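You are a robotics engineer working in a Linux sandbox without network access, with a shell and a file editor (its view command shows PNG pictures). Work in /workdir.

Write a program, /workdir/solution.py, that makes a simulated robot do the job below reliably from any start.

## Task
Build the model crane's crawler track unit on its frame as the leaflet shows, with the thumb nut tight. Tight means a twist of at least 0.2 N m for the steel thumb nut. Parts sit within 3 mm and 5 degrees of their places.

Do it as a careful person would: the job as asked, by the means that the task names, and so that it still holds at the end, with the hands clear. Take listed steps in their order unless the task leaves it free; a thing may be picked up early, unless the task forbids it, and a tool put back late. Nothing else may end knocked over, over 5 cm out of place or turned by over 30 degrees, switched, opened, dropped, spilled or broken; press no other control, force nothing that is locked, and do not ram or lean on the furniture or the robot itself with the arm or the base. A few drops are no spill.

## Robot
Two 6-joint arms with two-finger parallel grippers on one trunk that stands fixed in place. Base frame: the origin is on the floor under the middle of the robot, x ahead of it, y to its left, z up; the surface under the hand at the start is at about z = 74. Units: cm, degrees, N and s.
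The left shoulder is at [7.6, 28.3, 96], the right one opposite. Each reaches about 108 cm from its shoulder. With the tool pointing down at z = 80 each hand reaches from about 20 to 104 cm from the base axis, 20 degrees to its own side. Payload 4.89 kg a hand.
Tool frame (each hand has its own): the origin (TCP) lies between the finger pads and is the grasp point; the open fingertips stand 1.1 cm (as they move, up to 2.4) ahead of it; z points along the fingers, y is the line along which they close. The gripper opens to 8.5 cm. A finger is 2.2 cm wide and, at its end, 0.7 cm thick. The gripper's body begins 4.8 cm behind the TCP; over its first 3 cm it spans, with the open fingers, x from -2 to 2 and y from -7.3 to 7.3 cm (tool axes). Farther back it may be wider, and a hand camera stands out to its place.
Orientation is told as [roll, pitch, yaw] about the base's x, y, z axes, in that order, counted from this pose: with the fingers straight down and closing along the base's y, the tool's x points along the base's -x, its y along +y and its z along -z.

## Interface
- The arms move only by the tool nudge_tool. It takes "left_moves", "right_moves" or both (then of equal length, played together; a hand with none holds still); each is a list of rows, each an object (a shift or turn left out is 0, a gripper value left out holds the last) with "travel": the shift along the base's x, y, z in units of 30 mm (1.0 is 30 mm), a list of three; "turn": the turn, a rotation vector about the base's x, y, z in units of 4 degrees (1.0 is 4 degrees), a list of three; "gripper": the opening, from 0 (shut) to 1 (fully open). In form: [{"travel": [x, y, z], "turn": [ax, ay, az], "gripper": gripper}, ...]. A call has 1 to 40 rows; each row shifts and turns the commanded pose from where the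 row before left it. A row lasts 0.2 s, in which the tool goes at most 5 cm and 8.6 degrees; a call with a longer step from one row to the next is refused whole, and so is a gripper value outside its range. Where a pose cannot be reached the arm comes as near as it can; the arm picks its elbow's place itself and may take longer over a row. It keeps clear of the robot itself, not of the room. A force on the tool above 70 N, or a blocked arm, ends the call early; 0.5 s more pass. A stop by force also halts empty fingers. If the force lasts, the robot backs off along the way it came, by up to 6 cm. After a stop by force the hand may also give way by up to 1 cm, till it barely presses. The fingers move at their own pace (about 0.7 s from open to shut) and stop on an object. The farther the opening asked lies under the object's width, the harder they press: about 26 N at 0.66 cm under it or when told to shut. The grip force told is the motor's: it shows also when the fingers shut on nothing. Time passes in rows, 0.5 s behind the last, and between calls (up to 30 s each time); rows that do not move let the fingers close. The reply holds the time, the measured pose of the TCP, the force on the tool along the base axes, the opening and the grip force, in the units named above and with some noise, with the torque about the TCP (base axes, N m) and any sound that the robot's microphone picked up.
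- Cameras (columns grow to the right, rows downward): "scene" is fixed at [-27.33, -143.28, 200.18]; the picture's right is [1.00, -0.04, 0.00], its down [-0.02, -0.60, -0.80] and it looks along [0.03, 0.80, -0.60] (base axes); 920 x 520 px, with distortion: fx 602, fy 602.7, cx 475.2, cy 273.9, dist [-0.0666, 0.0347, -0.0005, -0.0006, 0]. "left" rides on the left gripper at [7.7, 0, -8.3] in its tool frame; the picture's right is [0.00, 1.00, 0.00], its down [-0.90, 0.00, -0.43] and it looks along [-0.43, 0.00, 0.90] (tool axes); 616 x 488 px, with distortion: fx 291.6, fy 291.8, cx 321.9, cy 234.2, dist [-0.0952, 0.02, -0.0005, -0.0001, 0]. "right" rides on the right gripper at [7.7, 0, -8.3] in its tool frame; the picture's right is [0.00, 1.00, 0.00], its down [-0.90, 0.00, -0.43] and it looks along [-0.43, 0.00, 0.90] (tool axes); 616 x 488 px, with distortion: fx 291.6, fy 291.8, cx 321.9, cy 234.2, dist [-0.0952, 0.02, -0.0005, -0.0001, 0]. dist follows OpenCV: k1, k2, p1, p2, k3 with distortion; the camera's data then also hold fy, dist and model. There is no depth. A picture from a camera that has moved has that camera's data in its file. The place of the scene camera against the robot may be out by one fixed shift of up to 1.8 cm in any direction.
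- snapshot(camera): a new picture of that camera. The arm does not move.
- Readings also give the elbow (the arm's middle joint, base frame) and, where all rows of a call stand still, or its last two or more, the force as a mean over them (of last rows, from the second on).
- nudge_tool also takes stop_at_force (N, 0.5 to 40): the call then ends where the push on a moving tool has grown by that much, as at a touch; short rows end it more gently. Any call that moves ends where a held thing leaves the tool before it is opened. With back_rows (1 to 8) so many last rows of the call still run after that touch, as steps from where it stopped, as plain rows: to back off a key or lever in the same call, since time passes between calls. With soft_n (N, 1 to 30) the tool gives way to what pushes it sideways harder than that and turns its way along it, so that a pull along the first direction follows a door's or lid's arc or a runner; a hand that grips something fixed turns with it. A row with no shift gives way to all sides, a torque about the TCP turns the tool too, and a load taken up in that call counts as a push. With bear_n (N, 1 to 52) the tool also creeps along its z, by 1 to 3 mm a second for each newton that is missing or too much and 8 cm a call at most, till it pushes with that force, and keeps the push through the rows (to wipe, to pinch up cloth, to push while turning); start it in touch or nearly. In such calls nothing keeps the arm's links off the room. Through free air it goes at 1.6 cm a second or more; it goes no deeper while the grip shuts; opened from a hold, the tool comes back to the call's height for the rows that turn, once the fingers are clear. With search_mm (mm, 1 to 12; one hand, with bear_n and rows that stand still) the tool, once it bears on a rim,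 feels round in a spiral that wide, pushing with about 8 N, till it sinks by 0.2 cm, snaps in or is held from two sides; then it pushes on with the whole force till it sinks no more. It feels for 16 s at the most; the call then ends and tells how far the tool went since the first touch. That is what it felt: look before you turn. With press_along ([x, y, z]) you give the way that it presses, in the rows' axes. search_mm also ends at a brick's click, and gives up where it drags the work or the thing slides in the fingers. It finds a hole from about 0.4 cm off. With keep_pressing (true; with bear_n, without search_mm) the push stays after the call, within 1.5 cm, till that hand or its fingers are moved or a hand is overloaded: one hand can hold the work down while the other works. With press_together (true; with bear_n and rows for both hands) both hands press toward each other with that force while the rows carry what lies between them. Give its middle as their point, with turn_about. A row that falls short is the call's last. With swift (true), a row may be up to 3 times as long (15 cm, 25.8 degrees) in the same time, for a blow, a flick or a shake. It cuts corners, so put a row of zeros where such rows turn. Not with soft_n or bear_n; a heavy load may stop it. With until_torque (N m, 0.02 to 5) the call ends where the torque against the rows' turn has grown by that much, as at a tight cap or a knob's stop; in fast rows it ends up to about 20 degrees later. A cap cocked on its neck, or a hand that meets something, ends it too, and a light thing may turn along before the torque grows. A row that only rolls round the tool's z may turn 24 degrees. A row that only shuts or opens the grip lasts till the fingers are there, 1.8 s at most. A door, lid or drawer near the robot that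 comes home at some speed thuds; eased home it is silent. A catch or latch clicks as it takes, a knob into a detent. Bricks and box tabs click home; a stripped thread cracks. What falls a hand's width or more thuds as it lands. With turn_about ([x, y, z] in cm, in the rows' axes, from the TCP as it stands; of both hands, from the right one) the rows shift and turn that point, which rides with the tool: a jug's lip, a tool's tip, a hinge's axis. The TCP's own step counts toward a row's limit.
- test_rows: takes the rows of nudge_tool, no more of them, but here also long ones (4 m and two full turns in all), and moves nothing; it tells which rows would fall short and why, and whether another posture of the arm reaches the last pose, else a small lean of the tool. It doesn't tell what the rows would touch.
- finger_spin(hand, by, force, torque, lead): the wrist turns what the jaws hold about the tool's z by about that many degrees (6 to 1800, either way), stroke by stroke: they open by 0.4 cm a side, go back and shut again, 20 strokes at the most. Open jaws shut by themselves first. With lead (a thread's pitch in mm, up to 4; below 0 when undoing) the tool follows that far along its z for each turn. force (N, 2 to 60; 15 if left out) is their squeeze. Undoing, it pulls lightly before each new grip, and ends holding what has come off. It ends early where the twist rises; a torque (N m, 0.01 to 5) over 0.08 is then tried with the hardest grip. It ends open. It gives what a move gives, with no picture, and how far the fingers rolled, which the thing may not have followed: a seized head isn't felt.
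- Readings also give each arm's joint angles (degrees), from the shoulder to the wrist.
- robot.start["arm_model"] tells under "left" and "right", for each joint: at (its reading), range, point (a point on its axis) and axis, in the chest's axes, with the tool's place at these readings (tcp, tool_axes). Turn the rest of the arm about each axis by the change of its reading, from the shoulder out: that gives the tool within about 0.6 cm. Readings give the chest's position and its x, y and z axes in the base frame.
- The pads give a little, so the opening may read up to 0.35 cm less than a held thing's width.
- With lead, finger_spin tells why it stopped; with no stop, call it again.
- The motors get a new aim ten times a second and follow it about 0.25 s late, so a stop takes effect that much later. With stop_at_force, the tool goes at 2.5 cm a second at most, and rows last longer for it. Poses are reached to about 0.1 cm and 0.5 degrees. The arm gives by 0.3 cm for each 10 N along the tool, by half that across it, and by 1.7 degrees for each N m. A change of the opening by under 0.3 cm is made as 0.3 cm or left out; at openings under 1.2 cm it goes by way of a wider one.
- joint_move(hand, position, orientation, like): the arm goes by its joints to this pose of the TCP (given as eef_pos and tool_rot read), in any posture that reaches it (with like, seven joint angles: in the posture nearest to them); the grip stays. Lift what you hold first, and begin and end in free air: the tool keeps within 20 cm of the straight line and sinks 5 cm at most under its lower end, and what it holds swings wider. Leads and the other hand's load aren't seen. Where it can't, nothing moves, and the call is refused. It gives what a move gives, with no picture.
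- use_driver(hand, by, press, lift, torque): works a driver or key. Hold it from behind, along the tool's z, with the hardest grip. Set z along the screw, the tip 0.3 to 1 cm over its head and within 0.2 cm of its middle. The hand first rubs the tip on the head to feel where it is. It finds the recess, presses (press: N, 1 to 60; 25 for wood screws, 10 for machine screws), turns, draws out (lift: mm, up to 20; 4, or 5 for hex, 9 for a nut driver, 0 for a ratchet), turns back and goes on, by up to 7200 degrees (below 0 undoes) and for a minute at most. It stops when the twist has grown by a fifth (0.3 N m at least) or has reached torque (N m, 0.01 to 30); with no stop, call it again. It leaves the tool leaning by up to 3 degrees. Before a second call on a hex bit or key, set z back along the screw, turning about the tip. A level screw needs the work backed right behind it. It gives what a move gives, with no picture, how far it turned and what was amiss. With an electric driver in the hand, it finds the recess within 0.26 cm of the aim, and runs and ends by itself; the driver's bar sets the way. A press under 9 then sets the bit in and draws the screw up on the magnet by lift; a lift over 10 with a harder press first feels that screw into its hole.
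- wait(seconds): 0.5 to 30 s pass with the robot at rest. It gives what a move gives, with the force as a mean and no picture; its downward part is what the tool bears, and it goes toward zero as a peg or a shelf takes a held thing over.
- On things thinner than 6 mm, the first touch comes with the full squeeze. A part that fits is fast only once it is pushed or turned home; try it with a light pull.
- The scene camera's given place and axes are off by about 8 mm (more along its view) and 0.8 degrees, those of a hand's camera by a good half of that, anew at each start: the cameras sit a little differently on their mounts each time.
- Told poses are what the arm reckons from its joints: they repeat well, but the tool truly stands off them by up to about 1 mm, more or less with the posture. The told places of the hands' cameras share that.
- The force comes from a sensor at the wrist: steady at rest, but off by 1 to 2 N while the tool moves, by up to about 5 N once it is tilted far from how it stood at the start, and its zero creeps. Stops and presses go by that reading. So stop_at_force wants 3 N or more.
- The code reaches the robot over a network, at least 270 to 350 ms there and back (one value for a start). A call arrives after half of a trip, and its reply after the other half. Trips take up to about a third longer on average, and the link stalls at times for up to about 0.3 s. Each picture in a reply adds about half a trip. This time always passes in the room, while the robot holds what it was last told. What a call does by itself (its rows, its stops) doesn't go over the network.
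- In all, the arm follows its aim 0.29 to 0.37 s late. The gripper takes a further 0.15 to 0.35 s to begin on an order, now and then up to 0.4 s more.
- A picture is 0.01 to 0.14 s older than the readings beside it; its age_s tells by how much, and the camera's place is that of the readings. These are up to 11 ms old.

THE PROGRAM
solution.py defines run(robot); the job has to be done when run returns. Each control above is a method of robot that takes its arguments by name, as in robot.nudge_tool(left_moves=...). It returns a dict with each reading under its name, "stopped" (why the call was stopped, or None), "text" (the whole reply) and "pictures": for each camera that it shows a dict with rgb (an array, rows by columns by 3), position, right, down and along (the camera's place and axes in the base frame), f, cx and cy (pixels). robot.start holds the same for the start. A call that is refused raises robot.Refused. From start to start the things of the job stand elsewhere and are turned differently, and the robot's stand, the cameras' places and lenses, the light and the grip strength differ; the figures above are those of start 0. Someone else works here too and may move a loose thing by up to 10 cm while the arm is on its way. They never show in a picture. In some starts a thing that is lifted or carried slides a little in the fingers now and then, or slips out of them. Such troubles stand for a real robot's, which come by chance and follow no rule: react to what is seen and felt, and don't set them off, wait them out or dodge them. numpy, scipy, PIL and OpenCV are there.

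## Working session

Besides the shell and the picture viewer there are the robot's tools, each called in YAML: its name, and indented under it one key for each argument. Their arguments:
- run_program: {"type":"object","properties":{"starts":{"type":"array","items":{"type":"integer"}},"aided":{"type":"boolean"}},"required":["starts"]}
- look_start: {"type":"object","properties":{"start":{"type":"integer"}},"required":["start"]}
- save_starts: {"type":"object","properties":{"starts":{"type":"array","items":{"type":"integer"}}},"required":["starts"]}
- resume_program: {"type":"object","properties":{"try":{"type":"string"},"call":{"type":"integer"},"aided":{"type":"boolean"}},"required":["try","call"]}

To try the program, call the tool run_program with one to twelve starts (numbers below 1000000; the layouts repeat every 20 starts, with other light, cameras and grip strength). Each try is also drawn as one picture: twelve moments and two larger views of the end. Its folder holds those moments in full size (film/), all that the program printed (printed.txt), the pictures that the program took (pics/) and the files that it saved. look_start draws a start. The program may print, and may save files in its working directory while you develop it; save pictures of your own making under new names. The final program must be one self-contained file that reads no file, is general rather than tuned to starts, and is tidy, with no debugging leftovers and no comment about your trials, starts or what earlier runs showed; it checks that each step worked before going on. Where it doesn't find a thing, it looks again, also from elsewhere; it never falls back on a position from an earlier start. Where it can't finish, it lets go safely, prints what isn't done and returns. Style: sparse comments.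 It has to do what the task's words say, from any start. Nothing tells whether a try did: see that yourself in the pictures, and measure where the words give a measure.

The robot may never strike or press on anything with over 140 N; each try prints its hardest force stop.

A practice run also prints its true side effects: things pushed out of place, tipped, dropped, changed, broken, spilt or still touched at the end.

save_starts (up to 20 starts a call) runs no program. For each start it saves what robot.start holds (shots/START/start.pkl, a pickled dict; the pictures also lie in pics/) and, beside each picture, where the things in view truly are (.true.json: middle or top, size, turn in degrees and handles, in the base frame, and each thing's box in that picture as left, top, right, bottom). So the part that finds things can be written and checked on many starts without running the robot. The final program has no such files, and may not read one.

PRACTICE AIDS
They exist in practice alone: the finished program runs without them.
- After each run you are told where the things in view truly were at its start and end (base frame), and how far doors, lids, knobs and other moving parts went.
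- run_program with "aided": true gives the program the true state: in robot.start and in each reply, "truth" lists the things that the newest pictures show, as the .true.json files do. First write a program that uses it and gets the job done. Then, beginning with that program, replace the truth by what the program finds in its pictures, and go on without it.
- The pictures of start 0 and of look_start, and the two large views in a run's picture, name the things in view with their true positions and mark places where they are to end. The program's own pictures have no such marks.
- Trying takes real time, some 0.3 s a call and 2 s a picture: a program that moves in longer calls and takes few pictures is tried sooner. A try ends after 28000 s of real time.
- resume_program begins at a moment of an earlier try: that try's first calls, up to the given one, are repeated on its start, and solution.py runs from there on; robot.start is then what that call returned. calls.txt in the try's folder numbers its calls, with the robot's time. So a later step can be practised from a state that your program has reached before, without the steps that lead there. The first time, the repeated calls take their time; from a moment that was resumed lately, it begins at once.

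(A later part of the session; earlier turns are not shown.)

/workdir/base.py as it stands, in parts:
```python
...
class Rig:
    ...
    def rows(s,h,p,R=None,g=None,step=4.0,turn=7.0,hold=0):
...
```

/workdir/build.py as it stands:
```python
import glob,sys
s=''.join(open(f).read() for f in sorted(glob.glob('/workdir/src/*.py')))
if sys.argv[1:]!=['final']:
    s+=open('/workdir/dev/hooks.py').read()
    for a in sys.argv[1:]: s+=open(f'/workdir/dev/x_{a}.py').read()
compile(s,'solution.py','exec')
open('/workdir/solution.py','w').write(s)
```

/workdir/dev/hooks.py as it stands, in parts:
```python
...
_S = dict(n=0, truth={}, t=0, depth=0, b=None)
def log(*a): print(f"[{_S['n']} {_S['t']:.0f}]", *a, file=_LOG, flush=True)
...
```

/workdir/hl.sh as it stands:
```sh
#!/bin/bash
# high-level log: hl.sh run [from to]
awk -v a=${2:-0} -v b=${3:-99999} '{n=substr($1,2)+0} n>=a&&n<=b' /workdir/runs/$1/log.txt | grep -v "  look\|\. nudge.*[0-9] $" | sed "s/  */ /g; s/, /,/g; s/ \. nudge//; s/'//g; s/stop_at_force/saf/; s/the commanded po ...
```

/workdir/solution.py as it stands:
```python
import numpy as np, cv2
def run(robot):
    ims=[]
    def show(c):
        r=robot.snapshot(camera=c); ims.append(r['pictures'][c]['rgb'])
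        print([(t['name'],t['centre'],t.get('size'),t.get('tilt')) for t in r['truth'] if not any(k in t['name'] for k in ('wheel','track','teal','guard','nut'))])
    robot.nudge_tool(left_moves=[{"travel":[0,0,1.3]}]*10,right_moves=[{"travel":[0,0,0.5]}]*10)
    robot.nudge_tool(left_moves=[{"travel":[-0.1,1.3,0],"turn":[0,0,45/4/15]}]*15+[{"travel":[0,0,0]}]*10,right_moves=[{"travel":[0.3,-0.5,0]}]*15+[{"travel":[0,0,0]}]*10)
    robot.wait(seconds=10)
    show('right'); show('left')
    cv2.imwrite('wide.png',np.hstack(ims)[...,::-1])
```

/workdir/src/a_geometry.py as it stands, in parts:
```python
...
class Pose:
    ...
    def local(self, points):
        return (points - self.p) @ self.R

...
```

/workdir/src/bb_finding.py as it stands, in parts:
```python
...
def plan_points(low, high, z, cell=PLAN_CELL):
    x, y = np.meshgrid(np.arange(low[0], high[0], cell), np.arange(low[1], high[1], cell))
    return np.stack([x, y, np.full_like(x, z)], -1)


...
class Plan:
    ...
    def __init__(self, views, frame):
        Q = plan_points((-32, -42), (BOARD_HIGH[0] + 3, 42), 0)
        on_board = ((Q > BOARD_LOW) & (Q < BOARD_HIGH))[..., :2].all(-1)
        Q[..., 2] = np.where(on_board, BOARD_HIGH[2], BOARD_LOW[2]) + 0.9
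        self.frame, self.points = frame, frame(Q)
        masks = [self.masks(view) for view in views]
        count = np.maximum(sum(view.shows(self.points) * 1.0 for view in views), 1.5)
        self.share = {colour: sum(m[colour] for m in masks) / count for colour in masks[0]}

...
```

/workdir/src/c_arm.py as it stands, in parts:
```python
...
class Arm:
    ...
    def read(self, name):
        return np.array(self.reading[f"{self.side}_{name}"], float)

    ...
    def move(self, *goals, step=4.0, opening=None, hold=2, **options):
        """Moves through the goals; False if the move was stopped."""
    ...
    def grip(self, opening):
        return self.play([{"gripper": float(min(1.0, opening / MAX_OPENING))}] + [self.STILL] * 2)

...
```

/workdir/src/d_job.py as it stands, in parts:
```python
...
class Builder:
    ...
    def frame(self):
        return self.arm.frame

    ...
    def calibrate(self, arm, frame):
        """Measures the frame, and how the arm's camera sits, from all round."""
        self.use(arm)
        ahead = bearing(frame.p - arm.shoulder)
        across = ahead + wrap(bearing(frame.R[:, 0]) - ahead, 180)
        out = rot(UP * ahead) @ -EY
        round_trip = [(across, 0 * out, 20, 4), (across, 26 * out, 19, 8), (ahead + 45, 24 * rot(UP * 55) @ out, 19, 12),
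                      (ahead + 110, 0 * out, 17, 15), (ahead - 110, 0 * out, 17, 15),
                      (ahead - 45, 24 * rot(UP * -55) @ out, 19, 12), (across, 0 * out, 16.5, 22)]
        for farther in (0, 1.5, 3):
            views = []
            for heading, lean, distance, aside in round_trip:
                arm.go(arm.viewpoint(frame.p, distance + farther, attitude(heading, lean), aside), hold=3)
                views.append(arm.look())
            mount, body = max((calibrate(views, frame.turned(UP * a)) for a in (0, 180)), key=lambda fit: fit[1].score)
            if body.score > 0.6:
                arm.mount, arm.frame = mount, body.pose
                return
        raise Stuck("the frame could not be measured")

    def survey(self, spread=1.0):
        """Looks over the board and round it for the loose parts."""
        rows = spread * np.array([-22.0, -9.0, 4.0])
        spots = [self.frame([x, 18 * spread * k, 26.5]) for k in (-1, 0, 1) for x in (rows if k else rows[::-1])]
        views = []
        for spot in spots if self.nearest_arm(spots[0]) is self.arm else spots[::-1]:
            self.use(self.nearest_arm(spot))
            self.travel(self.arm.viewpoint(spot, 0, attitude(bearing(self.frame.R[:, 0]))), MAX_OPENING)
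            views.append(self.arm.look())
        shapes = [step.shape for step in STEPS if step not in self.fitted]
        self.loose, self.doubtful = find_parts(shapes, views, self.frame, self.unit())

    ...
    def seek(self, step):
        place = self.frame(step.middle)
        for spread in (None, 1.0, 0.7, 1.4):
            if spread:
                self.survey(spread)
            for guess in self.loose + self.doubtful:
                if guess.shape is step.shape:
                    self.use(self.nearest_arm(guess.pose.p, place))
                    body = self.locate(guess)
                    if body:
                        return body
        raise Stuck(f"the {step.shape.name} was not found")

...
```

resume_program:
  try: "019_start51"
  call: 64
  aided: true

```text
start 51: the program ran to its end; ended at 170 s after 5 calls; force stops 0; side effects: none; picture: runs/022_start51/film.png
truly, at the start (base frame, cm): drive sprocket middle [51.9, 23.3, 75.6], turned 25.0 degrees; idler wheel middle [76.4, 26.9, 76.2], turned 108.0 degrees; road wheel middle [52.4, 31.3, 75.6], turned -161.0 degrees; road wheel middle [59.9, 31.7, 76.2], turned 35.0 degrees; crawler track middle [73.0, 6.5, 76.2], turned -90.0 degrees; guard plate middle [67.0, -10.3, 76.4], turned 0.0 degrees; steel thumb nut middle [53.7, 7.6, 76.0], turned 118.0 degrees; track frame middle [62.5, 6.5, 77.5], turned -90.0 degrees; track kit board middle [66.0, 6.5, 75.0], turned -90.0 degrees; teal club t-shirt middle [75.1, 48.1, 77.8], its own corners (two of the hem, then the upper outer ends) [[66.9, 49.4, 74.2], [76.1, 50.8, 74.1], [77.0, 38.1, 74.1], [69.5, 55.7, 74.1]], the middle of its top edge [84.1, 42.2, 74.1], 16% lying open; track leaflet middle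 [91.1, 6.7, 87.3], turned -91.0 degrees
truly, at the end (base frame, cm): drive sprocket middle [62.5, 12.8, 76.8], turned 0.0 degrees; idler wheel middle [76.4, 26.9, 76.2], turned 108.0 degrees; road wheel middle [59.9, 31.7, 76.2], turned 35.0 degrees; crawler track middle [73.0, 6.5, 76.2], turned -90.0 degrees; guard plate middle [67.0, -10.3, 76.4], turned 0.0 degrees; steel thumb nut middle [53.7, 7.6, 76.0], turned 118.0 degrees; folded club t-shirt middle [44.0, -61.3, 77.1], turned -89.0 degrees
[('drive sprocket', [62.5, 12.8, 76.8], [4.4, 4.4, 1.8], 0), ('folded club t-shirt', [44.0, -61.3, 77.1], [21.5, 24.4, 2.1], 0)]
[('drive sprocket', [62.5, 12.8, 76.8], [4.4, 4.4, 1.8], 0), ('folded club t-shirt', [44.0, -61.3, 77.1], [21.5, 24.4, 2.1], 0)]
```

View /workdir/runs/022_start51/wide.png

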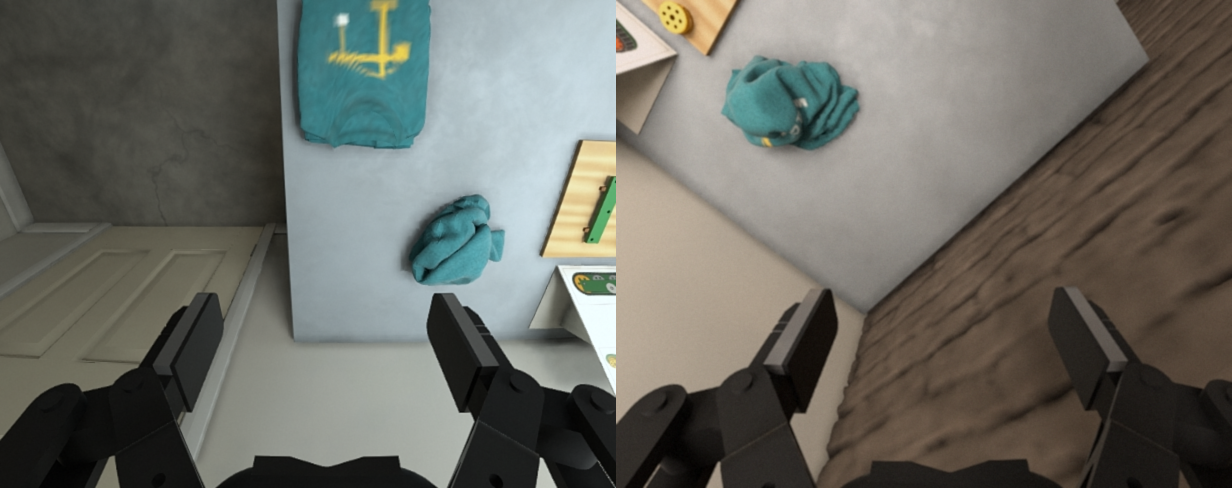

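```bash
cd /workdir && python3 - <<'EOF'
p='src/d_job.py'; s=open(p).read()
a=s.index('    def survey(self'); b=s.index('        views = []\n        for spot in spots')
s=s[:a]+'''    def survey(self, columns=(-18, 0, 18), rows=(-22, -9, 4)):
        """Looks over the board and round it for the loose parts."""
        spots = [self.frame([x, y, 26.5]) for k, y in enumerate(columns) for x in (rows[::-1] if k % 2 else rows)]
'''+s[b:]
s=s.replace('''        for spread in (None, 1.0, 0.7, 1.4):
            if spread:
                self.survey(spread)
''','''        closer, wider = [(-12, 0, 12), (-15, -6, 3)], [(-40, -20, 0, 20, 40), (-29, -16, -3)]
        for area in (None, [], closer, wider):
            if area is not None:
                self.survey(*area)
''')
open(p,'w').write(s)
p='src/bb_finding.py'; s=open(p).read()
s=s.replace('''        Q = plan_points((-32, -42), (BOARD_HIGH[0] + 3, 42), 0)
''','''        x, y, _ = frame.local(np.array([view.camera.p for view in views])).T
        Q = plan_points((x.min() - 10, y.min() - 24), (BOARD_HIGH[0] + 3, y.max() + 24), 0)
''')
open(p,'w').write(s)
EOF
python3 build.py trace; ./hl.sh 019_start43 128 140 | cut -c1-200; ./hl.sh 019_start48 132 166 | cut -c1-200
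```

```text
[128 332] refine pick road [-9.95 24.58 -0.25] n=[-39.1 -0.2] yaw=1.9 s=0.89
[132 341] pick -> True 
[133 341] refine measure_held road [-10.09 24.54 0.52] n=[-39.7 -0.3] yaw=4.8 s=0.98
[133 341] HELD road [-0.38 0. 1.96] n=[-24. -0.5] yaw=0.2 s=0.83 => road [-0.37 0.01 1.92] n=[-24.8 -0.6] yaw=2.4 s=0.98 False
[133 341] insert (step3) -> False 
[133 341] plan_lay_down -> [67.17 18.14 78.16] n=[-16.7 18.3] yaw=134.1 
[134 344] l [62.25,20.65,81.05] [7.7,-16.3,-19.7] F [-0.1,0.0,0.4] M [0.01,-0.01,-0.03] w 0.0 21.9 [stopped in row 5 (left hand): the held thing left the tool; 
[134 344] carry -> False 
[134 344] lay_down -> None 
[134 344] attempt (step3) -> None 
[138 350] locate (road [63.18 20.60 76.94] n=[-38.4 5.8] yaw=-21.3 s=0.98) -> road [64.56 20.64 76.23] n=[ 0. -0.1] yaw=28.8 s=0.92 
[138 350] plan_pick -> ([64.56 20.64 77.92] n=[0. 0.1] yaw=21.2,4.60) 
[140 355] refine pick road [-7.94 24.12 0.26] n=[-0. -0.1] yaw=29.1 s=0.94
[132 303] refine measure_held road [-0.70 22.54 1.07] n=[-0.1 0.1] yaw=20.2 s=0.99
[132 303] HELD road [-0.00 0. 1.59] n=[-0.1 0.1] yaw=50.4 s=0.96 => road [-0.02 0.04 1.57] n=[-0.3 0.2] yaw=49.9 s=0.99 True
[132 303] plan_seat -> [-0.5 -2.1 0.9] n=[ 0. -0.] yaw=-50.0 
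[133 306] l [61.89,5.63,80.29] [0.2,-0.1,-53.7] F [-1.6,0.3,0.4] M [-0.05,-0.25,0.0] w 0.0 15.9 [stopped in row 6 (left hand): the held thing left the tool; 
[133 306] carry -> False 
[133 306] insert (step3) -> False 
[133 306] attempt (step3) -> None 
[142 330] locate (road [61.94 5.63 76.95] n=[-0.3 0.3] yaw=-3.8 s=0.99) -> None cpu4
[161 367] find_parts -> ((track [75.89 -5.37 76.29] n=[-0.6 0. ] yaw=10.4 s=0.69,guard plate [ 67.07 -25.17 76.44 ] n=[-0. -0.] yaw=90.3 s=0.88,road [61.85 12.38 76.24] n=[0.1 0.1] yaw=9.9 s=0.76,nut 
[165 388] locate (road [61.85 12.38 76.24] n=[0.1 0.1] yaw=9.9 s=0.76) -> road [61.85 12.42 76.27] n=[0. 0.1] yaw=9.9 s=0.93 
[165 388] plan_pick -> ([61.85 12.42 77.96] n=[ 0. -0.1] yaw=30.1,4.60) 
```

run_program:
  starts: [51,52,53,54,55,56,57,58,59,60,61,62]

```text
start 51: the program ran to its end; ended at 724 s after 260 calls; force stops 0; side effects: none; picture: runs/023_start51/film.png
truly, at the start (base frame, cm): drive sprocket middle [51.9, 23.3, 75.6], turned 25.0 degrees; idler wheel middle [76.4, 26.9, 76.2], turned 108.0 degrees; road wheel middle [52.4, 31.3, 75.6], turned -161.0 degrees; road wheel middle [59.9, 31.7, 76.2], turned 35.0 degrees; crawler track middle [73.0, 6.5, 76.2], turned -90.0 degrees; guard plate middle [67.0, -10.3, 76.4], turned 0.0 degrees; steel thumb nut middle [53.7, 7.6, 76.0], turned 118.0 degrees; track frame middle [62.5, 6.5, 77.5], turned -90.0 degrees; track kit board middle [66.0, 6.5, 75.0], turned -90.0 degrees; teal club t-shirt middle [75.1, 48.1, 77.8], its own corners (two of the hem, then the upper outer ends) [[66.9, 49.4, 74.2], [76.1, 50.8, 74.1], [77.0, 38.1, 74.1], [69.5, 55.7, 74.1]], the middle of its top edge [84.1, 42.2, 74.1], 16% lying open; track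 leaflet middle [91.1, 6.7, 87.3], turned -91.0 degrees
truly, at the end (base frame, cm): drive sprocket middle [62.6, 12.8, 76.8], turned -1.0 degrees; idler wheel middle [62.5, 0.2, 76.8], turned 84.0 degrees; road wheel middle [62.0, 8.7, 76.8], turned 0.0 degrees; road wheel middle [62.0, 4.5, 76.8], turned -51.0 degrees; crawler track middle [62.6, 6.6, 76.8], turned -91.0 degrees; guard plate middle [63.0, 6.5, 78.2], turned -91.0 degrees; steel thumb nut middle [63.6, 6.5, 79.3], turned 97.0 degrees; folded club t-shirt middle [44.0, -61.3, 77.1], turned -89.0 degrees; folded club t-shirt middle [44.8, -60.8, 75.0], turned -91.0 degrees; teal club t-shirt middle [75.1, 48.1, 77.8], its own corners (two of the hem, then the upper outer ends) [[66.9, 49.4, 74.2], [76.1, 50.8, 74.1], [77.0, 38.1, 74.1], [69.5, 55.7, 74.1]], the middle of its top edge [84.1, 42.2, 74.1], 16% lying open; teal club t-shirt middle [75.4, -40.7, 77.5], its own corners (two of the hem, then the upper outer ends) [[78.0, -45.0, 74.1], [74.3, -41.0, 74.1], [77.9, -29.7, 74.1], [78.8, -37.7, 74.1]], the middle of its top edge [77.3, -38.3, 80.6], 16% lying open
The track unit is built and the thumb nut is tight.

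start 52: the program ran to its end; ended at 713 s after 260 calls; force stops 0; side effects: none; picture: runs/023_start52/film.png
truly, at the start (base frame, cm): drive sprocket middle [54.6, 11.0, 76.2], turned 144.0 degrees; idler wheel middle [73.2, 15.8, 76.2], turned 61.0 degrees; road wheel middle [52.4, 19.6, 75.6], turned -131.0 degrees; road wheel middle [64.5, 22.4, 76.2], turned 37.0 degrees; crawler track middle [73.0, -3.5, 76.2], turned -90.0 degrees; guard plate middle [67.0, -20.3, 76.4], turned 0.0 degrees; steel thumb nut middle [57.0, -22.1, 76.0], turned 167.0 degrees; teal club t-shirt middle [75.1, 38.1, 77.8], its own corners (two of the hem, then the upper outer ends) [[66.9, 39.4, 74.2], [76.1, 40.8, 74.1], [77.0, 28.1, 74.1], [69.5, 45.7, 74.1]], the middle of its top edge [84.1, 32.2, 74.1], 16% lying open; track frame middle [62.5, -3.5, 77.5], turned -90.0 degrees; track kit board middle [66.0, -3.5, 75.0], turned -90.0 degrees; track leaflet middle [92.3, -6.0, 87.3], turned -91.0 degrees; teal club t-shirt middle [75.4, -50.7, 77.5], its own corners (two of the hem, then the upper outer ends) [[78.0, -55.0, 74.1], [74.3, -51.0, 74.1], [77.9, -39.7, 74.1], [78.8, -47.7, 74.1]], the middle of its top edge [77.3, -48.3, 80.6], 16% lying open
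truly, at the end (base frame, cm): drive sprocket middle [62.5, 2.8, 76.8], turned 90.0 degrees; idler wheel middle [62.4, -9.8, 76.8], turned 35.0 degrees; road wheel middle [62.0, -1.4, 76.8], turned 29.0 degrees; road wheel middle [62.0, -5.6, 76.8], turned -41.0 degrees; crawler track middle [62.4, -3.5, 76.8], turned -91.0 degrees; guard plate middle [63.0, -3.6, 78.2], turned -91.0 degrees; steel thumb nut middle [63.6, -3.6, 79.3], turned 157.0 degrees; folded club t-shirt middle [44.0, -71.3, 77.1], turned -89.0 degrees; folded club t-shirt middle [44.8, -70.8, 75.0], turned -91.0 degrees; teal club t-shirt middle [75.1, 38.1, 77.8], its own corners (two of the hem, then the upper outer ends) [[66.9, 39.4, 74.2], [76.1, 40.8, 74.1], [77.0, 28.1, 74.1], [69.5, 45.7, 74.1]], the middle of its top edge [84.1, 32.2, 74.1], 16% lying open; teal club t-shirt middle [75.4, -50.7, 77.5], its own corners (two of the hem, then the upper outer ends) [[78.0, -55.0, 74.1], [74.3, -51.0, 74.1], [77.9, -39.7, 74.1], [78.8, -47.7, 74.1]], the middle of its top edge [77.3, -48.3, 80.6], 16% lying open
The track unit is built and the thumb nut is tight.

start 53: the program ran to its end; ended at 864 s after 351 calls; force stops 0; side effects: none; picture: runs/023_start53/film.png
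truly, at the start (base frame, cm): drive sprocket middle [57.3, -15.0, 75.7], turned -33.0 degrees; idler wheel middle [81.6, 6.6, 76.2], turned 170.0 degrees; road wheel middle [63.0, 17.3, 76.2], turned -25.0 degrees; road wheel middle [64.7, 7.3, 76.2], turned -135.0 degrees; crawler track middle [78.0, -8.5, 76.2], turned -90.0 degrees; guard plate middle [72.0, -25.3, 76.4], turned 0.0 degrees; steel thumb nut middle [61.6, -0.8, 76.0], turned -13.0 degrees; teal club t-shirt middle [80.1, 33.2, 77.8], its own corners (two of the hem, then the upper outer ends) [[71.9, 34.5, 74.2], [81.1, 35.9, 74.1], [82.0, 23.2, 74.1], [74.5, 40.7, 74.1]], the middle of its top edge [89.1, 27.2, 74.1], 16% lying open; track frame middle [67.5, -8.5, 77.5], turned -90.0 degrees; track kit board middle [71.0, -8.5, 75.0], turned -90.0 degrees; teal club t-shirt middle [80.4, -55.6, 77.5], its own corners (two of the hem, then the upper outer ends) [[83.1, -59.9, 74.1], [79.3, -56.0, 74.1], [82.9, -44.6, 74.1], [83.8, -52.7, 74.1]], the middle of its top edge [82.3, -53.3, 80.6], 16% lying open; track leaflet middle [96.2, -6.3, 87.3], turned -92.0 degrees
truly, at the end (base frame, cm): drive sprocket middle [67.5, -2.2, 76.8], turned 0.0 degrees; idler wheel middle [67.5, -14.8, 76.8], turned 155.0 degrees; road wheel middle [67.0, -6.4, 76.8], turned -81.0 degrees; road wheel middle [67.0, -10.6, 76.8], turned -85.0 degrees; crawler track middle [67.4, -8.5, 76.8], turned -90.0 degrees; guard plate middle [68.0, -8.5, 78.2], turned -91.0 degrees; steel thumb nut middle [68.6, -8.5, 79.3], turned -7.0 degrees; folded club t-shirt middle [49.0, -76.3, 77.1], turned -89.0 degrees; folded club t-shirt middle [49.9, -75.8, 75.0], turned -91.0 degrees
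The track unit is built and the thumb nut is tight.

start 54: the program ran to its end; ended at 780 s after 283 calls; force stops 0; side effects: none; picture: runs/023_start54/film.png
truly, at the start (base frame, cm): drive sprocket middle [64.7, 18.0, 76.2], turned -177.0 degrees; idler wheel middle [79.9, 15.9, 76.2], turned -115.0 degrees; road wheel middle [73.1, 23.7, 76.2], turned 83.0 degrees; road wheel middle [66.3, 12.3, 76.2], turned -173.0 degrees; crawler track middle [83.0, 1.5, 76.2], turned -90.0 degrees; guard plate middle [77.0, -15.3, 76.4], turned 0.0 degrees; steel thumb nut middle [66.8, -22.6, 76.0], turned 28.0 degrees; teal club t-shirt middle [85.1, 43.1, 77.8], its own corners (two of the hem, then the upper outer ends) [[76.9, 44.4, 74.2], [86.1, 45.8, 74.1], [87.0, 33.1, 74.1], [79.5, 50.7, 74.1]], the middle of its top edge [94.1, 37.2, 74.1], 16% lying open; track frame middle [72.5, 1.5, 77.5], turned -90.0 degrees; teal club t-shirt middle [85.4, -45.7, 77.5], its own corners (two of the hem, then the upper outer ends) [[88.0, -50.0, 74.1], [84.3, -46.0, 74.1], [87.9, -34.7, 74.1], [88.8, -42.7, 74.1]], the middle of its top edge [87.3, -43.3, 80.6], 16% lying open; track kit board middle [76.0, 1.5, 75.0], turned -90.0 degrees
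truly, at the end (base frame, cm): drive sprocket middle [72.6, 7.8, 76.8], turned 179.0 degrees; idler wheel middle [72.5, -4.8, 76.8], turned -135.0 degrees; road wheel middle [72.0, -0.6, 76.8], turned 0.0 degrees; road wheel middle [72.0, 3.6, 76.8], turned 125.0 degrees; crawler track middle [72.5, 1.5, 76.8], turned -90.0 degrees; guard plate middle [73.0, 1.5, 78.2], turned -91.0 degrees; steel thumb nut middle [73.6, 1.5, 79.3], turned 19.0 degrees; folded club t-shirt middle [54.0, -66.3, 77.1], turned -89.0 degrees; folded club t-shirt middle [54.8, -65.8, 75.0], turned -91.0 degrees
The track unit is built and the thumb nut is tight.

start 55: the program ran to its end; ended at 771 s after 270 calls; force stops 0; side effects: none; picture: runs/023_start55/film.png
truly, at the start (base frame, cm): drive sprocket middle [64.2, 34.1, 76.2], turned -173.0 degrees; idler wheel middle [78.5, 31.8, 76.2], turned -165.0 degrees; road wheel middle [57.5, 5.0, 75.7], turned -161.0 degrees; road wheel middle [57.4, 25.0, 75.7], turned -172.0 degrees; crawler track middle [78.0, 11.5, 76.2], turned -90.0 degrees; guard plate middle [72.0, -5.3, 76.4], turned 0.0 degrees; steel thumb nut middle [59.4, -3.6, 76.0], turned 26.0 degrees; teal club t-shirt middle [80.4, -35.6, 77.5], its own corners (two of the hem, then the upper outer ends) [[83.0, -39.9, 74.1], [79.3, -36.0, 74.1], [82.9, -24.6, 74.1], [83.8, -32.7, 74.1]], the middle of its top edge [82.3, -33.3, 80.6], 16% lying open; teal club t-shirt middle [80.1, 53.2, 77.8], its own corners (two of the hem, then the upper outer ends) [[71.9, 54.5, 74.2], [81.1, 55.9, 74.1], [82.0, 43.2, 74.1], [74.5, 60.7, 74.1]], the middle of its top edge [89.1, 47.2, 74.1], 16% lying open; track frame middle [67.5, 11.5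, 77.5], turned -90.0 degrees; track kit board middle [71.0, 11.5, 75.0], turned -90.0 degrees
truly, at the end (base frame, cm): drive sprocket middle [67.6, 17.8, 76.8], turned 89.0 degrees; idler wheel middle [67.4, 5.2, 76.8], turned 170.0 degrees; road wheel middle [67.0, 9.4, 76.8], turned -40.0 degrees; road wheel middle [67.0, 13.6, 76.8], turned 118.0 degrees; crawler track middle [67.4, 11.4, 76.8], turned -90.0 degrees; guard plate middle [68.0, 11.5, 78.2], turned -91.0 degrees; steel thumb nut middle [68.6, 11.5, 79.3], turned 19.0 degrees; folded club t-shirt middle [49.0, -56.3, 77.1], turned -89.0 degrees; folded club t-shirt middle [49.9, -55.8, 75.0], turned -91.0 degrees
The track unit is built and the thumb nut is tight.

start 56: the program ran to its end; ended at 756 s after 280 calls; force stops 0; side effects: none; picture: runs/023_start56/film.png
truly, at the start (base frame, cm): drive sprocket middle [50.1, -6.3, 76.2], turned -158.0 degrees; idler wheel middle [68.3, 15.6, 76.2], turned 81.0 degrees; road wheel middle [55.8, 14.3, 76.2], turned 107.0 degrees; road wheel middle [67.5, 21.7, 76.2], turned -58.0 degrees; crawler track middle [68.0, -3.5, 76.2], turned -90.0 degrees; guard plate middle [62.0, -20.3, 76.4], turned 0.0 degrees; steel thumb nut middle [50.6, -16.7, 76.0], turned 15.0 degrees; teal club t-shirt middle [70.4, -50.6, 77.5], its own corners (two of the hem, then the upper outer ends) [[73.1, -54.9, 74.1], [69.3, -51.0, 74.1], [72.9, -39.6, 74.1], [73.8, -47.7, 74.1]], the middle of its top edge [72.3, -48.3, 80.6], 16% lying open; track kit board middle [61.0, -3.5, 75.0], turned -90.0 degrees; track leaflet middle [86.5, -1.9, 87.3], turned -87.0 degrees; track frame middle [57.5, -3.5, 77.5], turned -90.0 degrees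; teal club t-shirt middle [70.1, 38.2, 77.8], its own corners (two of the hem, then the upper outer ends) [[61.9, 39.4, 74.2], [71.1, 40.8, 74.1], [72.0, 28.2, 74.1], [64.5, 45.7, 74.1]], the middle of its top edge [79.1, 32.2, 74.1], 16% lying open
truly, at the end (base frame, cm): drive sprocket middle [57.5, 2.8, 76.8], turned 180.0 degrees; idler wheel middle [57.5, -9.8, 76.8], turned 55.0 degrees; road wheel middle [57.0, -5.6, 76.8], turned 40.0 degrees; road wheel middle [57.0, -1.4, 76.8], turned -120.0 degrees; crawler track middle [57.5, -3.5, 76.8], turned -90.0 degrees; guard plate middle [58.0, -3.5, 78.2], turned -91.0 degrees; steel thumb nut middle [58.6, -3.5, 79.3], turned -5.0 degrees; folded club t-shirt middle [39.0, -71.3, 77.1], turned -89.0 degrees; teal club t-shirt middle [70.1, 38.2, 77.8], its own corners (two of the hem, then the upper outer ends) [[61.9, 39.4, 74.2], [71.1, 40.8, 74.1], [72.0, 28.2, 74.1], [64.5, 45.7, 74.1]], the middle of its top edge [79.1, 32.2, 74.1], 16% lying open; folded club t-shirt middle [39.9, -70.8, 75.0], turned -91.0 degrees; teal club t-shirt middle [70.4, -50.6, 77.5], its own corners (two of the hem, then the upper outer ends) [[73.1, -54.9, 74.1], [69.3, -51.0, 74.1], [72.9, -39.6, 74.1], [73.8, -47.7, 74.1]], the middle of its top edge [72.3, -48.3, 80.6], 16% lying open
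The track unit is built and the thumb nut is tight.

start 57: the program ran to its end; ended at 696 s after 249 calls; force stops 0; side effects: none; picture: runs/023_start57/film.png
truly, at the start (base frame, cm): drive sprocket middle [62.4, 0.2, 75.8], turned 81.0 degrees; idler wheel middle [76.3, 10.0, 76.2], turned -54.0 degrees; road wheel middle [63.6, 14.1, 76.2], turned -112.0 degrees; road wheel middle [83.9, 13.8, 76.2], turned -151.0 degrees; crawler track middle [83.0, -8.5, 76.2], turned -90.0 degrees; guard plate middle [77.0, -25.3, 76.4], turned 0.0 degrees; steel thumb nut middle [61.9, -22.0, 74.7], turned -60.0 degrees; teal club t-shirt middle [85.4, -55.6, 77.5], its own corners (two of the hem, then the upper outer ends) [[88.1, -59.9, 74.1], [84.3, -56.0, 74.1], [87.9, -44.6, 74.1], [88.8, -52.7, 74.1]], the middle of its top edge [87.3, -53.3, 80.6], 16% lying open; track frame middle [72.5, -8.5, 77.5], turned -90.0 degrees; track kit board middle [76.0, -8.5, 75.0], turned -90.0 degrees
truly, at the end (base frame, cm): drive sprocket middle [72.5, -2.2, 76.8], turned 180.0 degrees; idler wheel middle [72.5, -14.8, 76.8], turned -51.0 degrees; road wheel middle [72.0, -10.6, 76.8], turned -81.0 degrees; road wheel middle [72.0, -6.4, 76.8], turned 149.0 degrees; crawler track middle [72.5, -8.6, 76.8], turned -91.0 degrees; guard plate middle [73.0, -8.5, 78.2], turned -90.0 degrees; steel thumb nut middle [73.6, -8.5, 79.3], turned -65.0 degrees; folded club t-shirt middle [54.0, -76.3, 77.1], turned -89.0 degrees; folded club t-shirt middle [54.9, -75.8, 75.0], turned -91.0 degrees
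The track unit is built and the thumb nut is tight.

start 58: the program ran to its end; ended at 902 s after 368 calls; force stops 0; side effects: none; picture: runs/023_start58/film.png
truly, at the start (base frame, cm): drive sprocket middle [56.6, 18.6, 76.2], turned 158.0 degrees; idler wheel middle [67.9, 18.2, 76.2], turned -153.0 degrees; road wheel middle [47.4, 14.7, 75.7], turned -79.0 degrees; road wheel middle [49.1, 24.8, 76.2], turned 160.0 degrees; crawler track middle [69.9, -1.6, 76.2], turned -91.0 degrees; guard plate middle [62.0, -15.3, 76.4], turned 0.0 degrees; steel thumb nut middle [47.5, -3.3, 75.2], turned 100.0 degrees; teal club t-shirt middle [70.1, 43.1, 77.8], its own corners (two of the hem, then the upper outer ends) [[61.9, 44.4, 74.2], [71.1, 45.8, 74.1], [72.0, 33.1, 74.1], [64.5, 50.7, 74.1]], the middle of its top edge [79.1, 37.2, 74.1], 16% lying open; track leaflet middle [85.6, -4.4, 87.3], turned -93.0 degrees; track frame middle [57.5, 1.5, 77.5], turned -90.0 degrees; track kit board middle [61.0, 1.5, 75.0], turned -90.0 degrees; teal club t-shirt middle [70.4, -45.7, 77.5], its own corners (two of the hem, then the upper outer ends) [[73.0, -50.0, 74.1], [69.3, -46.0, 74.1], [72.9, -34.7, 74.1], [73.8, -42.7, 74.1]], the middle of its top edge [72.3, -43.3, 80.6], 16% lying open
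truly, at the end (base frame, cm): drive sprocket middle [57.5, 7.8, 76.8], turned 90.0 degrees; idler wheel middle [57.5, -4.7, 76.8], turned -170.0 degrees; road wheel middle [57.0, -0.5, 76.8], turned -171.0 degrees; road wheel middle [57.0, 3.7, 76.8], turned 100.0 degrees; crawler track middle [57.5, 1.6, 76.8], turned -90.0 degrees; guard plate middle [58.0, 1.6, 78.2], turned -91.0 degrees; steel thumb nut middle [58.6, 1.5, 79.3], turned -112.0 degrees; folded club t-shirt middle [39.0, -66.3, 77.1], turned -89.0 degrees; folded club t-shirt middle [39.8, -65.8, 75.0], turned -91.0 degrees; teal club t-shirt middle [70.1, 43.1, 77.8], its own corners (two of the hem, then the upper outer ends) [[61.9, 44.4, 74.2], [71.1, 45.8, 74.1], [72.0, 33.1, 74.1], [64.5, 50.7, 74.1]], the middle of its top edge [79.1, 37.2, 74.1], 16% lying open; teal club t-shirt middle [70.4, -45.7, 77.5], its own corners (two of the hem, then the upper outer ends) [[73.0, -50.0, 74.1], [69.3, -46.0, 74.1], [72.9, -34.7, 74.1], [73.8, -42.7, 74.1]], the middle of its top edge [72.3, -43.3, 80.6], 16% lying open
The track unit is built and the thumb nut is tight.

start 59: the program ran to its end; ended at 861 s after 335 calls; force stops 0; side effects: none; picture: runs/023_start59/film.png
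truly, at the start (base frame, cm): drive sprocket middle [50.3, 21.3, 76.2], turned -15.0 degrees; idler wheel middle [63.0, 25.5, 76.2], turned 135.0 degrees; road wheel middle [56.4, 25.2, 76.2], turned 82.0 degrees; road wheel middle [52.7, 31.8, 76.2], turned -156.0 degrees; crawler track middle [68.0, 6.5, 76.2], turned -90.0 degrees; guard plate middle [62.0, -10.3, 76.4], turned 0.0 degrees; steel thumb nut middle [47.4, -18.5, 75.0], turned -4.0 degrees; teal club t-shirt middle [70.4, -40.7, 77.5], its own corners (two of the hem, then the upper outer ends) [[73.0, -45.0, 74.1], [69.3, -41.0, 74.1], [72.9, -29.7, 74.1], [73.8, -37.7, 74.1]], the middle of its top edge [72.3, -38.3, 80.6], 16% lying open; teal club t-shirt middle [70.1, 48.1, 77.8], its own corners (two of the hem, then the upper outer ends) [[61.9, 49.4, 74.2], [71.1, 50.8, 74.1], [72.0, 38.1, 74.1], [64.5, 55.7, 74.1]], the middle of its top edge [79.1, 42.2, 74.1], 16% lying open; track frame middle [57.5, 6.5, 77.5], turned -90.0 degrees; track kit board middle [61.0, 6.5, 75.0], turned -90.0 degrees; track leaflet middle [84.9, 13.0, 87.3], turned -90.0 degrees
truly, at the end (base frame, cm): drive sprocket middle [57.5, 12.8, 76.8], turned -91.0 degrees; idler wheel middle [57.5, 0.2, 76.8], turned 109.0 degrees; road wheel middle [57.0, 4.4, 76.8], turned 5.0 degrees; road wheel middle [57.0, 8.6, 76.8], turned 140.0 degrees; crawler track middle [57.6, 6.5, 76.8], turned -91.0 degrees; guard plate middle [58.0, 6.5, 78.2], turned -91.0 degrees; steel thumb nut middle [58.6, 6.5, 79.3], turned 126.0 degrees; folded club t-shirt middle [39.0, -61.3, 77.1], turned -89.0 degrees; folded club t-shirt middle [39.8, -60.8, 75.0], turned -91.0 degrees; teal club t-shirt middle [70.1, 48.1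, 77.8], its own corners (two of the hem, then the upper outer ends) [[61.9, 49.4, 74.2], [71.1, 50.8, 74.1], [72.0, 38.1, 74.1], [64.5, 55.7, 74.1]], the middle of its top edge [79.1, 42.2, 74.1], 16% lying open; teal club t-shirt middle [70.4, -40.7, 77.5], its own corners (two of the hem, then the upper outer ends) [[73.0, -45.0, 74.1], [69.3, -41.0, 74.1], [72.9, -29.7, 74.1], [73.8, -37.7, 74.1]], the middle of its top edge [72.3, -38.3, 80.6], 16% lying open
The track unit is built and the thumb nut is tight.

start 60: the program ran to its end; ended at 798 s after 277 calls; force stops 0; side effects: none; picture: runs/023_start60/film.png
truly, at the start (base frame, cm): drive sprocket middle [48.6, -2.1, 76.2], turned -91.0 degrees; idler wheel middle [66.9, 17.3, 76.2], turned -41.0 degrees; road wheel middle [51.1, 18.6, 76.2], turned -17.0 degrees; road wheel middle [47.5, 12.2, 75.7], turned 127.0 degrees; crawler track middle [66.6, 2.6, 76.2], turned -84.0 degrees; guard plate middle [62.0, -20.3, 76.4], turned 0.0 degrees; steel thumb nut middle [50.9, -16.1, 76.0], turned 119.0 degrees; teal club t-shirt middle [70.1, 38.1, 77.8], its own corners (two of the hem, then the upper outer ends) [[61.9, 39.4, 74.2], [71.1, 40.8, 74.1], [72.0, 28.1, 74.1], [64.5, 45.7, 74.1]], the middle of its top edge [79.1, 32.2, 74.1], 16% lying open; track frame middle [57.5, -3.5, 77.5], turned -90.0 degrees; track kit board middle [61.0, -3.5, 75.0], turned -90.0 degrees; track leaflet middle [85.1, -3.3, 87.3], turned -90.0 degrees; teal club t-shirt middle [70.4, -50.7, 77.5], its own corners (two of the hem, then the upper outer ends) [[73.0, -55.0, 74.1], [69.3, -51.0, 74.1], [72.9, -39.7, 74.1], [73.8, -47.7, 74.1]], the middle of its top edge [72.3, -48.3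, 80.6], 16% lying open
truly, at the end (base frame, cm): drive sprocket middle [57.5, 2.8, 76.8], turned -90.0 degrees; idler wheel middle [57.5, -9.8, 76.8], turned -55.0 degrees; road wheel middle [57.0, -1.4, 76.8], turned -70.0 degrees; road wheel middle [57.0, -5.6, 76.8], turned -160.0 degrees; crawler track middle [57.5, -3.5, 76.8], turned -90.0 degrees; guard plate middle [58.0, -3.5, 78.2], turned -91.0 degrees; steel thumb nut middle [58.6, -3.5, 79.3], turned 98.0 degrees; folded club t-shirt middle [39.0, -71.3, 77.1], turned -89.0 degrees; folded club t-shirt middle [39.8, -70.8, 75.0], turned -91.0 degrees; teal club t-shirt middle [70.1, 38.1, 77.8], its own corners (two of the hem, then the upper outer ends) [[61.9, 39.4, 74.2], [71.1, 40.8, 74.1], [72.0, 28.1, 74.1], [64.5, 45.7, 74.1]], the middle of its top edge [79.1, 32.2, 74.1], 16% lying open; teal club t-shirt middle [70.4, -50.7, 77.5], its own corners (two of the hem, then the upper outer ends) [[73.0, -55.0, 74.1], [69.3, -51.0, 74.1], [72.9, -39.7, 74.1], [73.8, -47.7, 74.1]], the middle of its top edge [72.3, -48.3, 80.6], 16% lying open
The track unit is built and the thumb nut is tight.

start 61: the program ran to its end; ended at 712 s after 268 calls; force stops 0; side effects: none; picture: runs/023_start61/film.png
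truly, at the start (base frame, cm): drive sprocket middle [52.6, 9.7, 75.8], turned 111.0 degrees; idler wheel middle [71.0, 25.3, 76.2], turned 16.0 degrees; road wheel middle [61.4, 32.3, 76.2], turned 78.0 degrees; road wheel middle [52.4, 31.7, 75.6], turned -19.0 degrees; crawler track middle [73.0, 6.5, 76.2], turned -90.0 degrees; guard plate middle [67.0, -10.3, 76.4], turned 0.0 degrees; steel thumb nut middle [55.0, -0.8, 76.0], turned 29.0 degrees; teal club t-shirt middle [75.1, 48.1, 77.8], its own corners (two of the hem, then the upper outer ends) [[66.9, 49.4, 74.2], [76.1, 50.8, 74.1], [77.0, 38.1, 74.1], [69.5, 55.7, 74.1]], the middle of its top edge [84.1, 42.2, 74.1], 16% lying open; teal club t-shirt middle [75.4, -40.7, 77.5], its own corners (two of the hem, then the upper outer ends) [[78.0, -45.0, 74.1], [74.3, -41.0, 74.1], [77.9, -29.7, 74.1], [78.8, -37.7, 74.1]], the middle of its top edge [77.3, -38.3, 80.6], 16% lying open; track frame middle [62.5, 6.5, 77.5], turned -90.0 degrees; track kit board middle [66.0, 6.5, 75.0], turned -90.0 degrees; track leaflet middle [91.7, 4.0, 87.3], turned -93.0 degrees
truly, at the end (base frame, cm): drive sprocket middle [62.5, 12.8, 76.8], turned 90.0 degrees; idler wheel middle [62.4, 0.3, 76.8], turned -3.0 degrees; road wheel middle [62.0, 4.5, 76.8], turned -10.0 degrees; road wheel middle [62.0, 8.7, 76.8], turned 140.0 degrees; crawler track middle [62.4, 6.5, 76.8], turned -90.0 degrees; guard plate middle [63.0, 6.6, 78.2], turned -90.0 degrees; steel thumb nut middle [63.6, 6.5, 79.3], turned 17.0 degrees; folded club t-shirt middle [44.0, -61.3, 77.1], turned -89.0 degrees; folded club t-shirt middle [44.8, -60.8, 75.0], turned -91.0 degrees; teal club t-shirt middle [75.1, 48.1, 77.8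], its own corners (two of the hem, then the upper outer ends) [[66.9, 49.4, 74.2], [76.1, 50.8, 74.1], [77.0, 38.1, 74.1], [69.5, 55.7, 74.1]], the middle of its top edge [84.1, 42.2, 74.1], 16% lying open; teal club t-shirt middle [75.4, -40.7, 77.5], its own corners (two of the hem, then the upper outer ends) [[78.0, -45.0, 74.1], [74.3, -41.0, 74.1], [77.9, -29.7, 74.1], [78.8, -37.7, 74.1]], the middle of its top edge [77.3, -38.3, 80.6], 16% lying open
The track unit is built and the thumb nut is tight.

start 62: the program ran to its end; ended at 902 s after 354 calls; force stops 0; side effects: none; picture: runs/023_start62/film.png
truly, at the start (base frame, cm): drive sprocket middle [52.2, 36.0, 76.2], turned 68.0 degrees; idler wheel middle [74.5, -1.4, 75.8], turned 103.0 degrees; road wheel middle [46.6, 18.3, 75.6], turned 91.0 degrees; road wheel middle [47.3, 7.5, 75.6], turned -15.0 degrees; crawler track middle [68.0, 11.5, 76.2], turned -90.0 degrees; guard plate middle [62.0, -5.3, 76.4], turned 0.0 degrees; steel thumb nut middle [55.0, -11.7, 76.0], turned -90.0 degrees; teal club t-shirt middle [70.1, 53.1, 77.8], its own corners (two of the hem, then the upper outer ends) [[61.9, 54.4, 74.2], [71.1, 55.8, 74.1], [72.0, 43.1, 74.1], [64.5, 60.7, 74.1]], the middle of its top edge [79.1, 47.2, 74.1], 16% lying open; track frame middle [57.5, 11.5, 77.5], turned -90.0 degrees; track kit board middle [61.0, 11.5, 75.0], turned -90.0 degrees; teal club t-shirt middle [70.4, -35.7, 77.5], its own corners (two of the hem, then the upper outer ends) [[73.0, -40.0, 74.1], [69.3, -36.0, 74.1], [72.9, -24.7, 74.1], [73.8, -32.7, 74.1]], the middle of its top edge [72.3, -33.3, 80.6], 16% lying open; track leaflet middle [87.4, 11.4, 87.3], turned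 -90.0 degrees
truly, at the end (base frame, cm): drive sprocket middle [57.6, 17.8, 76.8], turned 0.0 degrees; idler wheel middle [57.5, 5.2, 76.8], turned 85.0 degrees; road wheel middle [57.0, 9.4, 76.8], turned 159.0 degrees; road wheel middle [57.0, 13.6, 76.8], turned -80.0 degrees; crawler track middle [57.6, 11.4, 76.8], turned -90.0 degrees; guard plate middle [58.0, 11.5, 78.2], turned -91.0 degrees; steel thumb nut middle [58.6, 11.5, 79.3], turned -98.0 degrees; folded club t-shirt middle [39.0, -56.3, 77.1], turned -89.0 degrees; folded club t-shirt middle [39.8, -55.8, 75.0], turned -91.0 degrees; teal club t-shirt middle [70.1, 53.1, 77.8], its own corners (two of the hem, then the upper outer ends) [[61.9, 54.4, 74.2], [71.1, 55.8, 74.1], [72.0, 43.1, 74.1], [64.5, 60.7, 74.1]], the middle of its top edge [79.1, 47.2, 74.1], 16% lying open; teal club t-shirt middle [70.4, -35.7, 77.5], its own corners (two of the hem, then the upper outer ends) [[73.0, -40.0, 74.1], [69.3, -36.0, 74.1], [72.9, -24.7, 74.1], [73.8, -32.7, 74.1]], the middle of its top edge [72.3, -33.3, 80.6], 16% lying open
The track unit is built and the thumb nut is tight.
```

```bash
cd /workdir; python3 chk.py 023 | cut -c1-300
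```

```text
023_start51 S:V@73 I R:L@110 R r T G N  0.55 0.36 0.26 0.11 T 0.06 ~.47 ~.45 | [260 724] cpu 28.22950
023_start52 S:V@76 I R:L@111 R r T G N  0.46 0.29 0.19 0.03 T -0.0 ~.31 ~.30 | [260 713] cpu 36.75098
023_start53 S:V@75 I:p@82 I:?V@132 Rw r T G N  0.44 0.34 0.20 0.12 T -0.0 ~.23 ~.23 ~.25 ~.23 ~.21 ~.24 ~.24 ~.27 | [351 864] cpu 56.15031
023_start54 S:V@74 I:?V@125 R r T Gw N  0.47 0.33 0.21 0.05 T 0.04 ~.33 ~.41 | [283 780] cpu 53.88968
023_start55 S:V@75 I Rw r:L@135 r T G N  0.41 0.32 0.20 0.08 T 0.02 ~.30 ~.30 | [270 771] cpu 53.15101
023_start56 S:V@75 I R r T G N  0.50 0.40 0.21 0.03 T 0.04 ~.30 ~.29 ~.25 ~.33 ~.32 | [280 756] cpu 34.33922
023_start57 S:V@74 I Rw r T G N  0.45 0.37 0.18 0.03 T -0.0 ~.33 ~.32 | [249 696] cpu 28.33664
023_start58 S:V?V@102 I R r T G N:L@230 N  0.48 0.37 0.20 0.04 T -0.0 ~.25 ~.25 ~.25 ~.23 ~.26 ~.23 ~.27 ~.29 | [368 902] cpu 39.12696
023_start59 S:V@74 I R r T G N:L@199 N  0.52 0.35 0.22 0.11 T 0.00 ~.20 ~.27 ~.25 ~.24 ~.25 ~.24 ~.26 ~.29 | [335 861] cpu 52.22841
023_start60 S:V@75 I:?V@124 R r T G N  0.49 0.36 0.24 0.12 T -0.0 ~.31 ~.30 | [277 798] cpu 97.95576
023_start61 S:V@73 I R:L@111 Rw r T G N  0.46 0.36 0.25 0.13 T -0.0 ~.39 ~.32 | [268 712] cpu 33.57121
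023_start62 S:V@72 I:L@89 I R r:L@151 r T G N  0.56 0.42 0.22 0.16 T 0.07 ~.28 ~.28 ~.25 ~.22 ~.26 ~.30 ~.29 ~.27 | [354 901] cpu 68.34650
```

```bash
cd /workdir; cp -r src /tmp/src_023; cat > dev/x_drop.py <<'EOF'
_rng = np.random.default_rng(); _go = Arm.go; _S['drops'] = {}
def _go2(self, *goals, **k):
    b = _S['b']; key = len(b.fitted)
    if k.get('step') == 2.5 and _rng.random() < 0.7 and _S['drops'].get(key, 0) < 1:
        _S['drops'][key] = _S['drops'].get(key, 0) + 1
        n = max(1, int(len(goals) * _rng.uniform(0.3, 1.1)))
        self.move(*goals[:n], step=2.5, hold=0)
        self.move(*(goals[n:n + 2] or goals[-1:]), step=1.0, opening=min(8.5, self.opening + 1.0), hold=3)
        self.move(self.aim + UP * 2.5); self.grip(0); log('DROP: left the tool')
        return False
    return _go(self, *goals, **k)
Arm.go = _go2
def _tight(self): self.tight = True
Builder.tighten = _tight
_loc = Builder.locate
def _loc2(self, g):
    r = _loc(self, g)
    log('   TRUE', [(t['centre'], t['tilt'], t['yaw']) for k, v in _S['truth'].items() if g.shape.name in k for t in v])
    return r
Builder.locate = _loc2
EOF
python3 build.py trace drop
```

```text
(no output)
```

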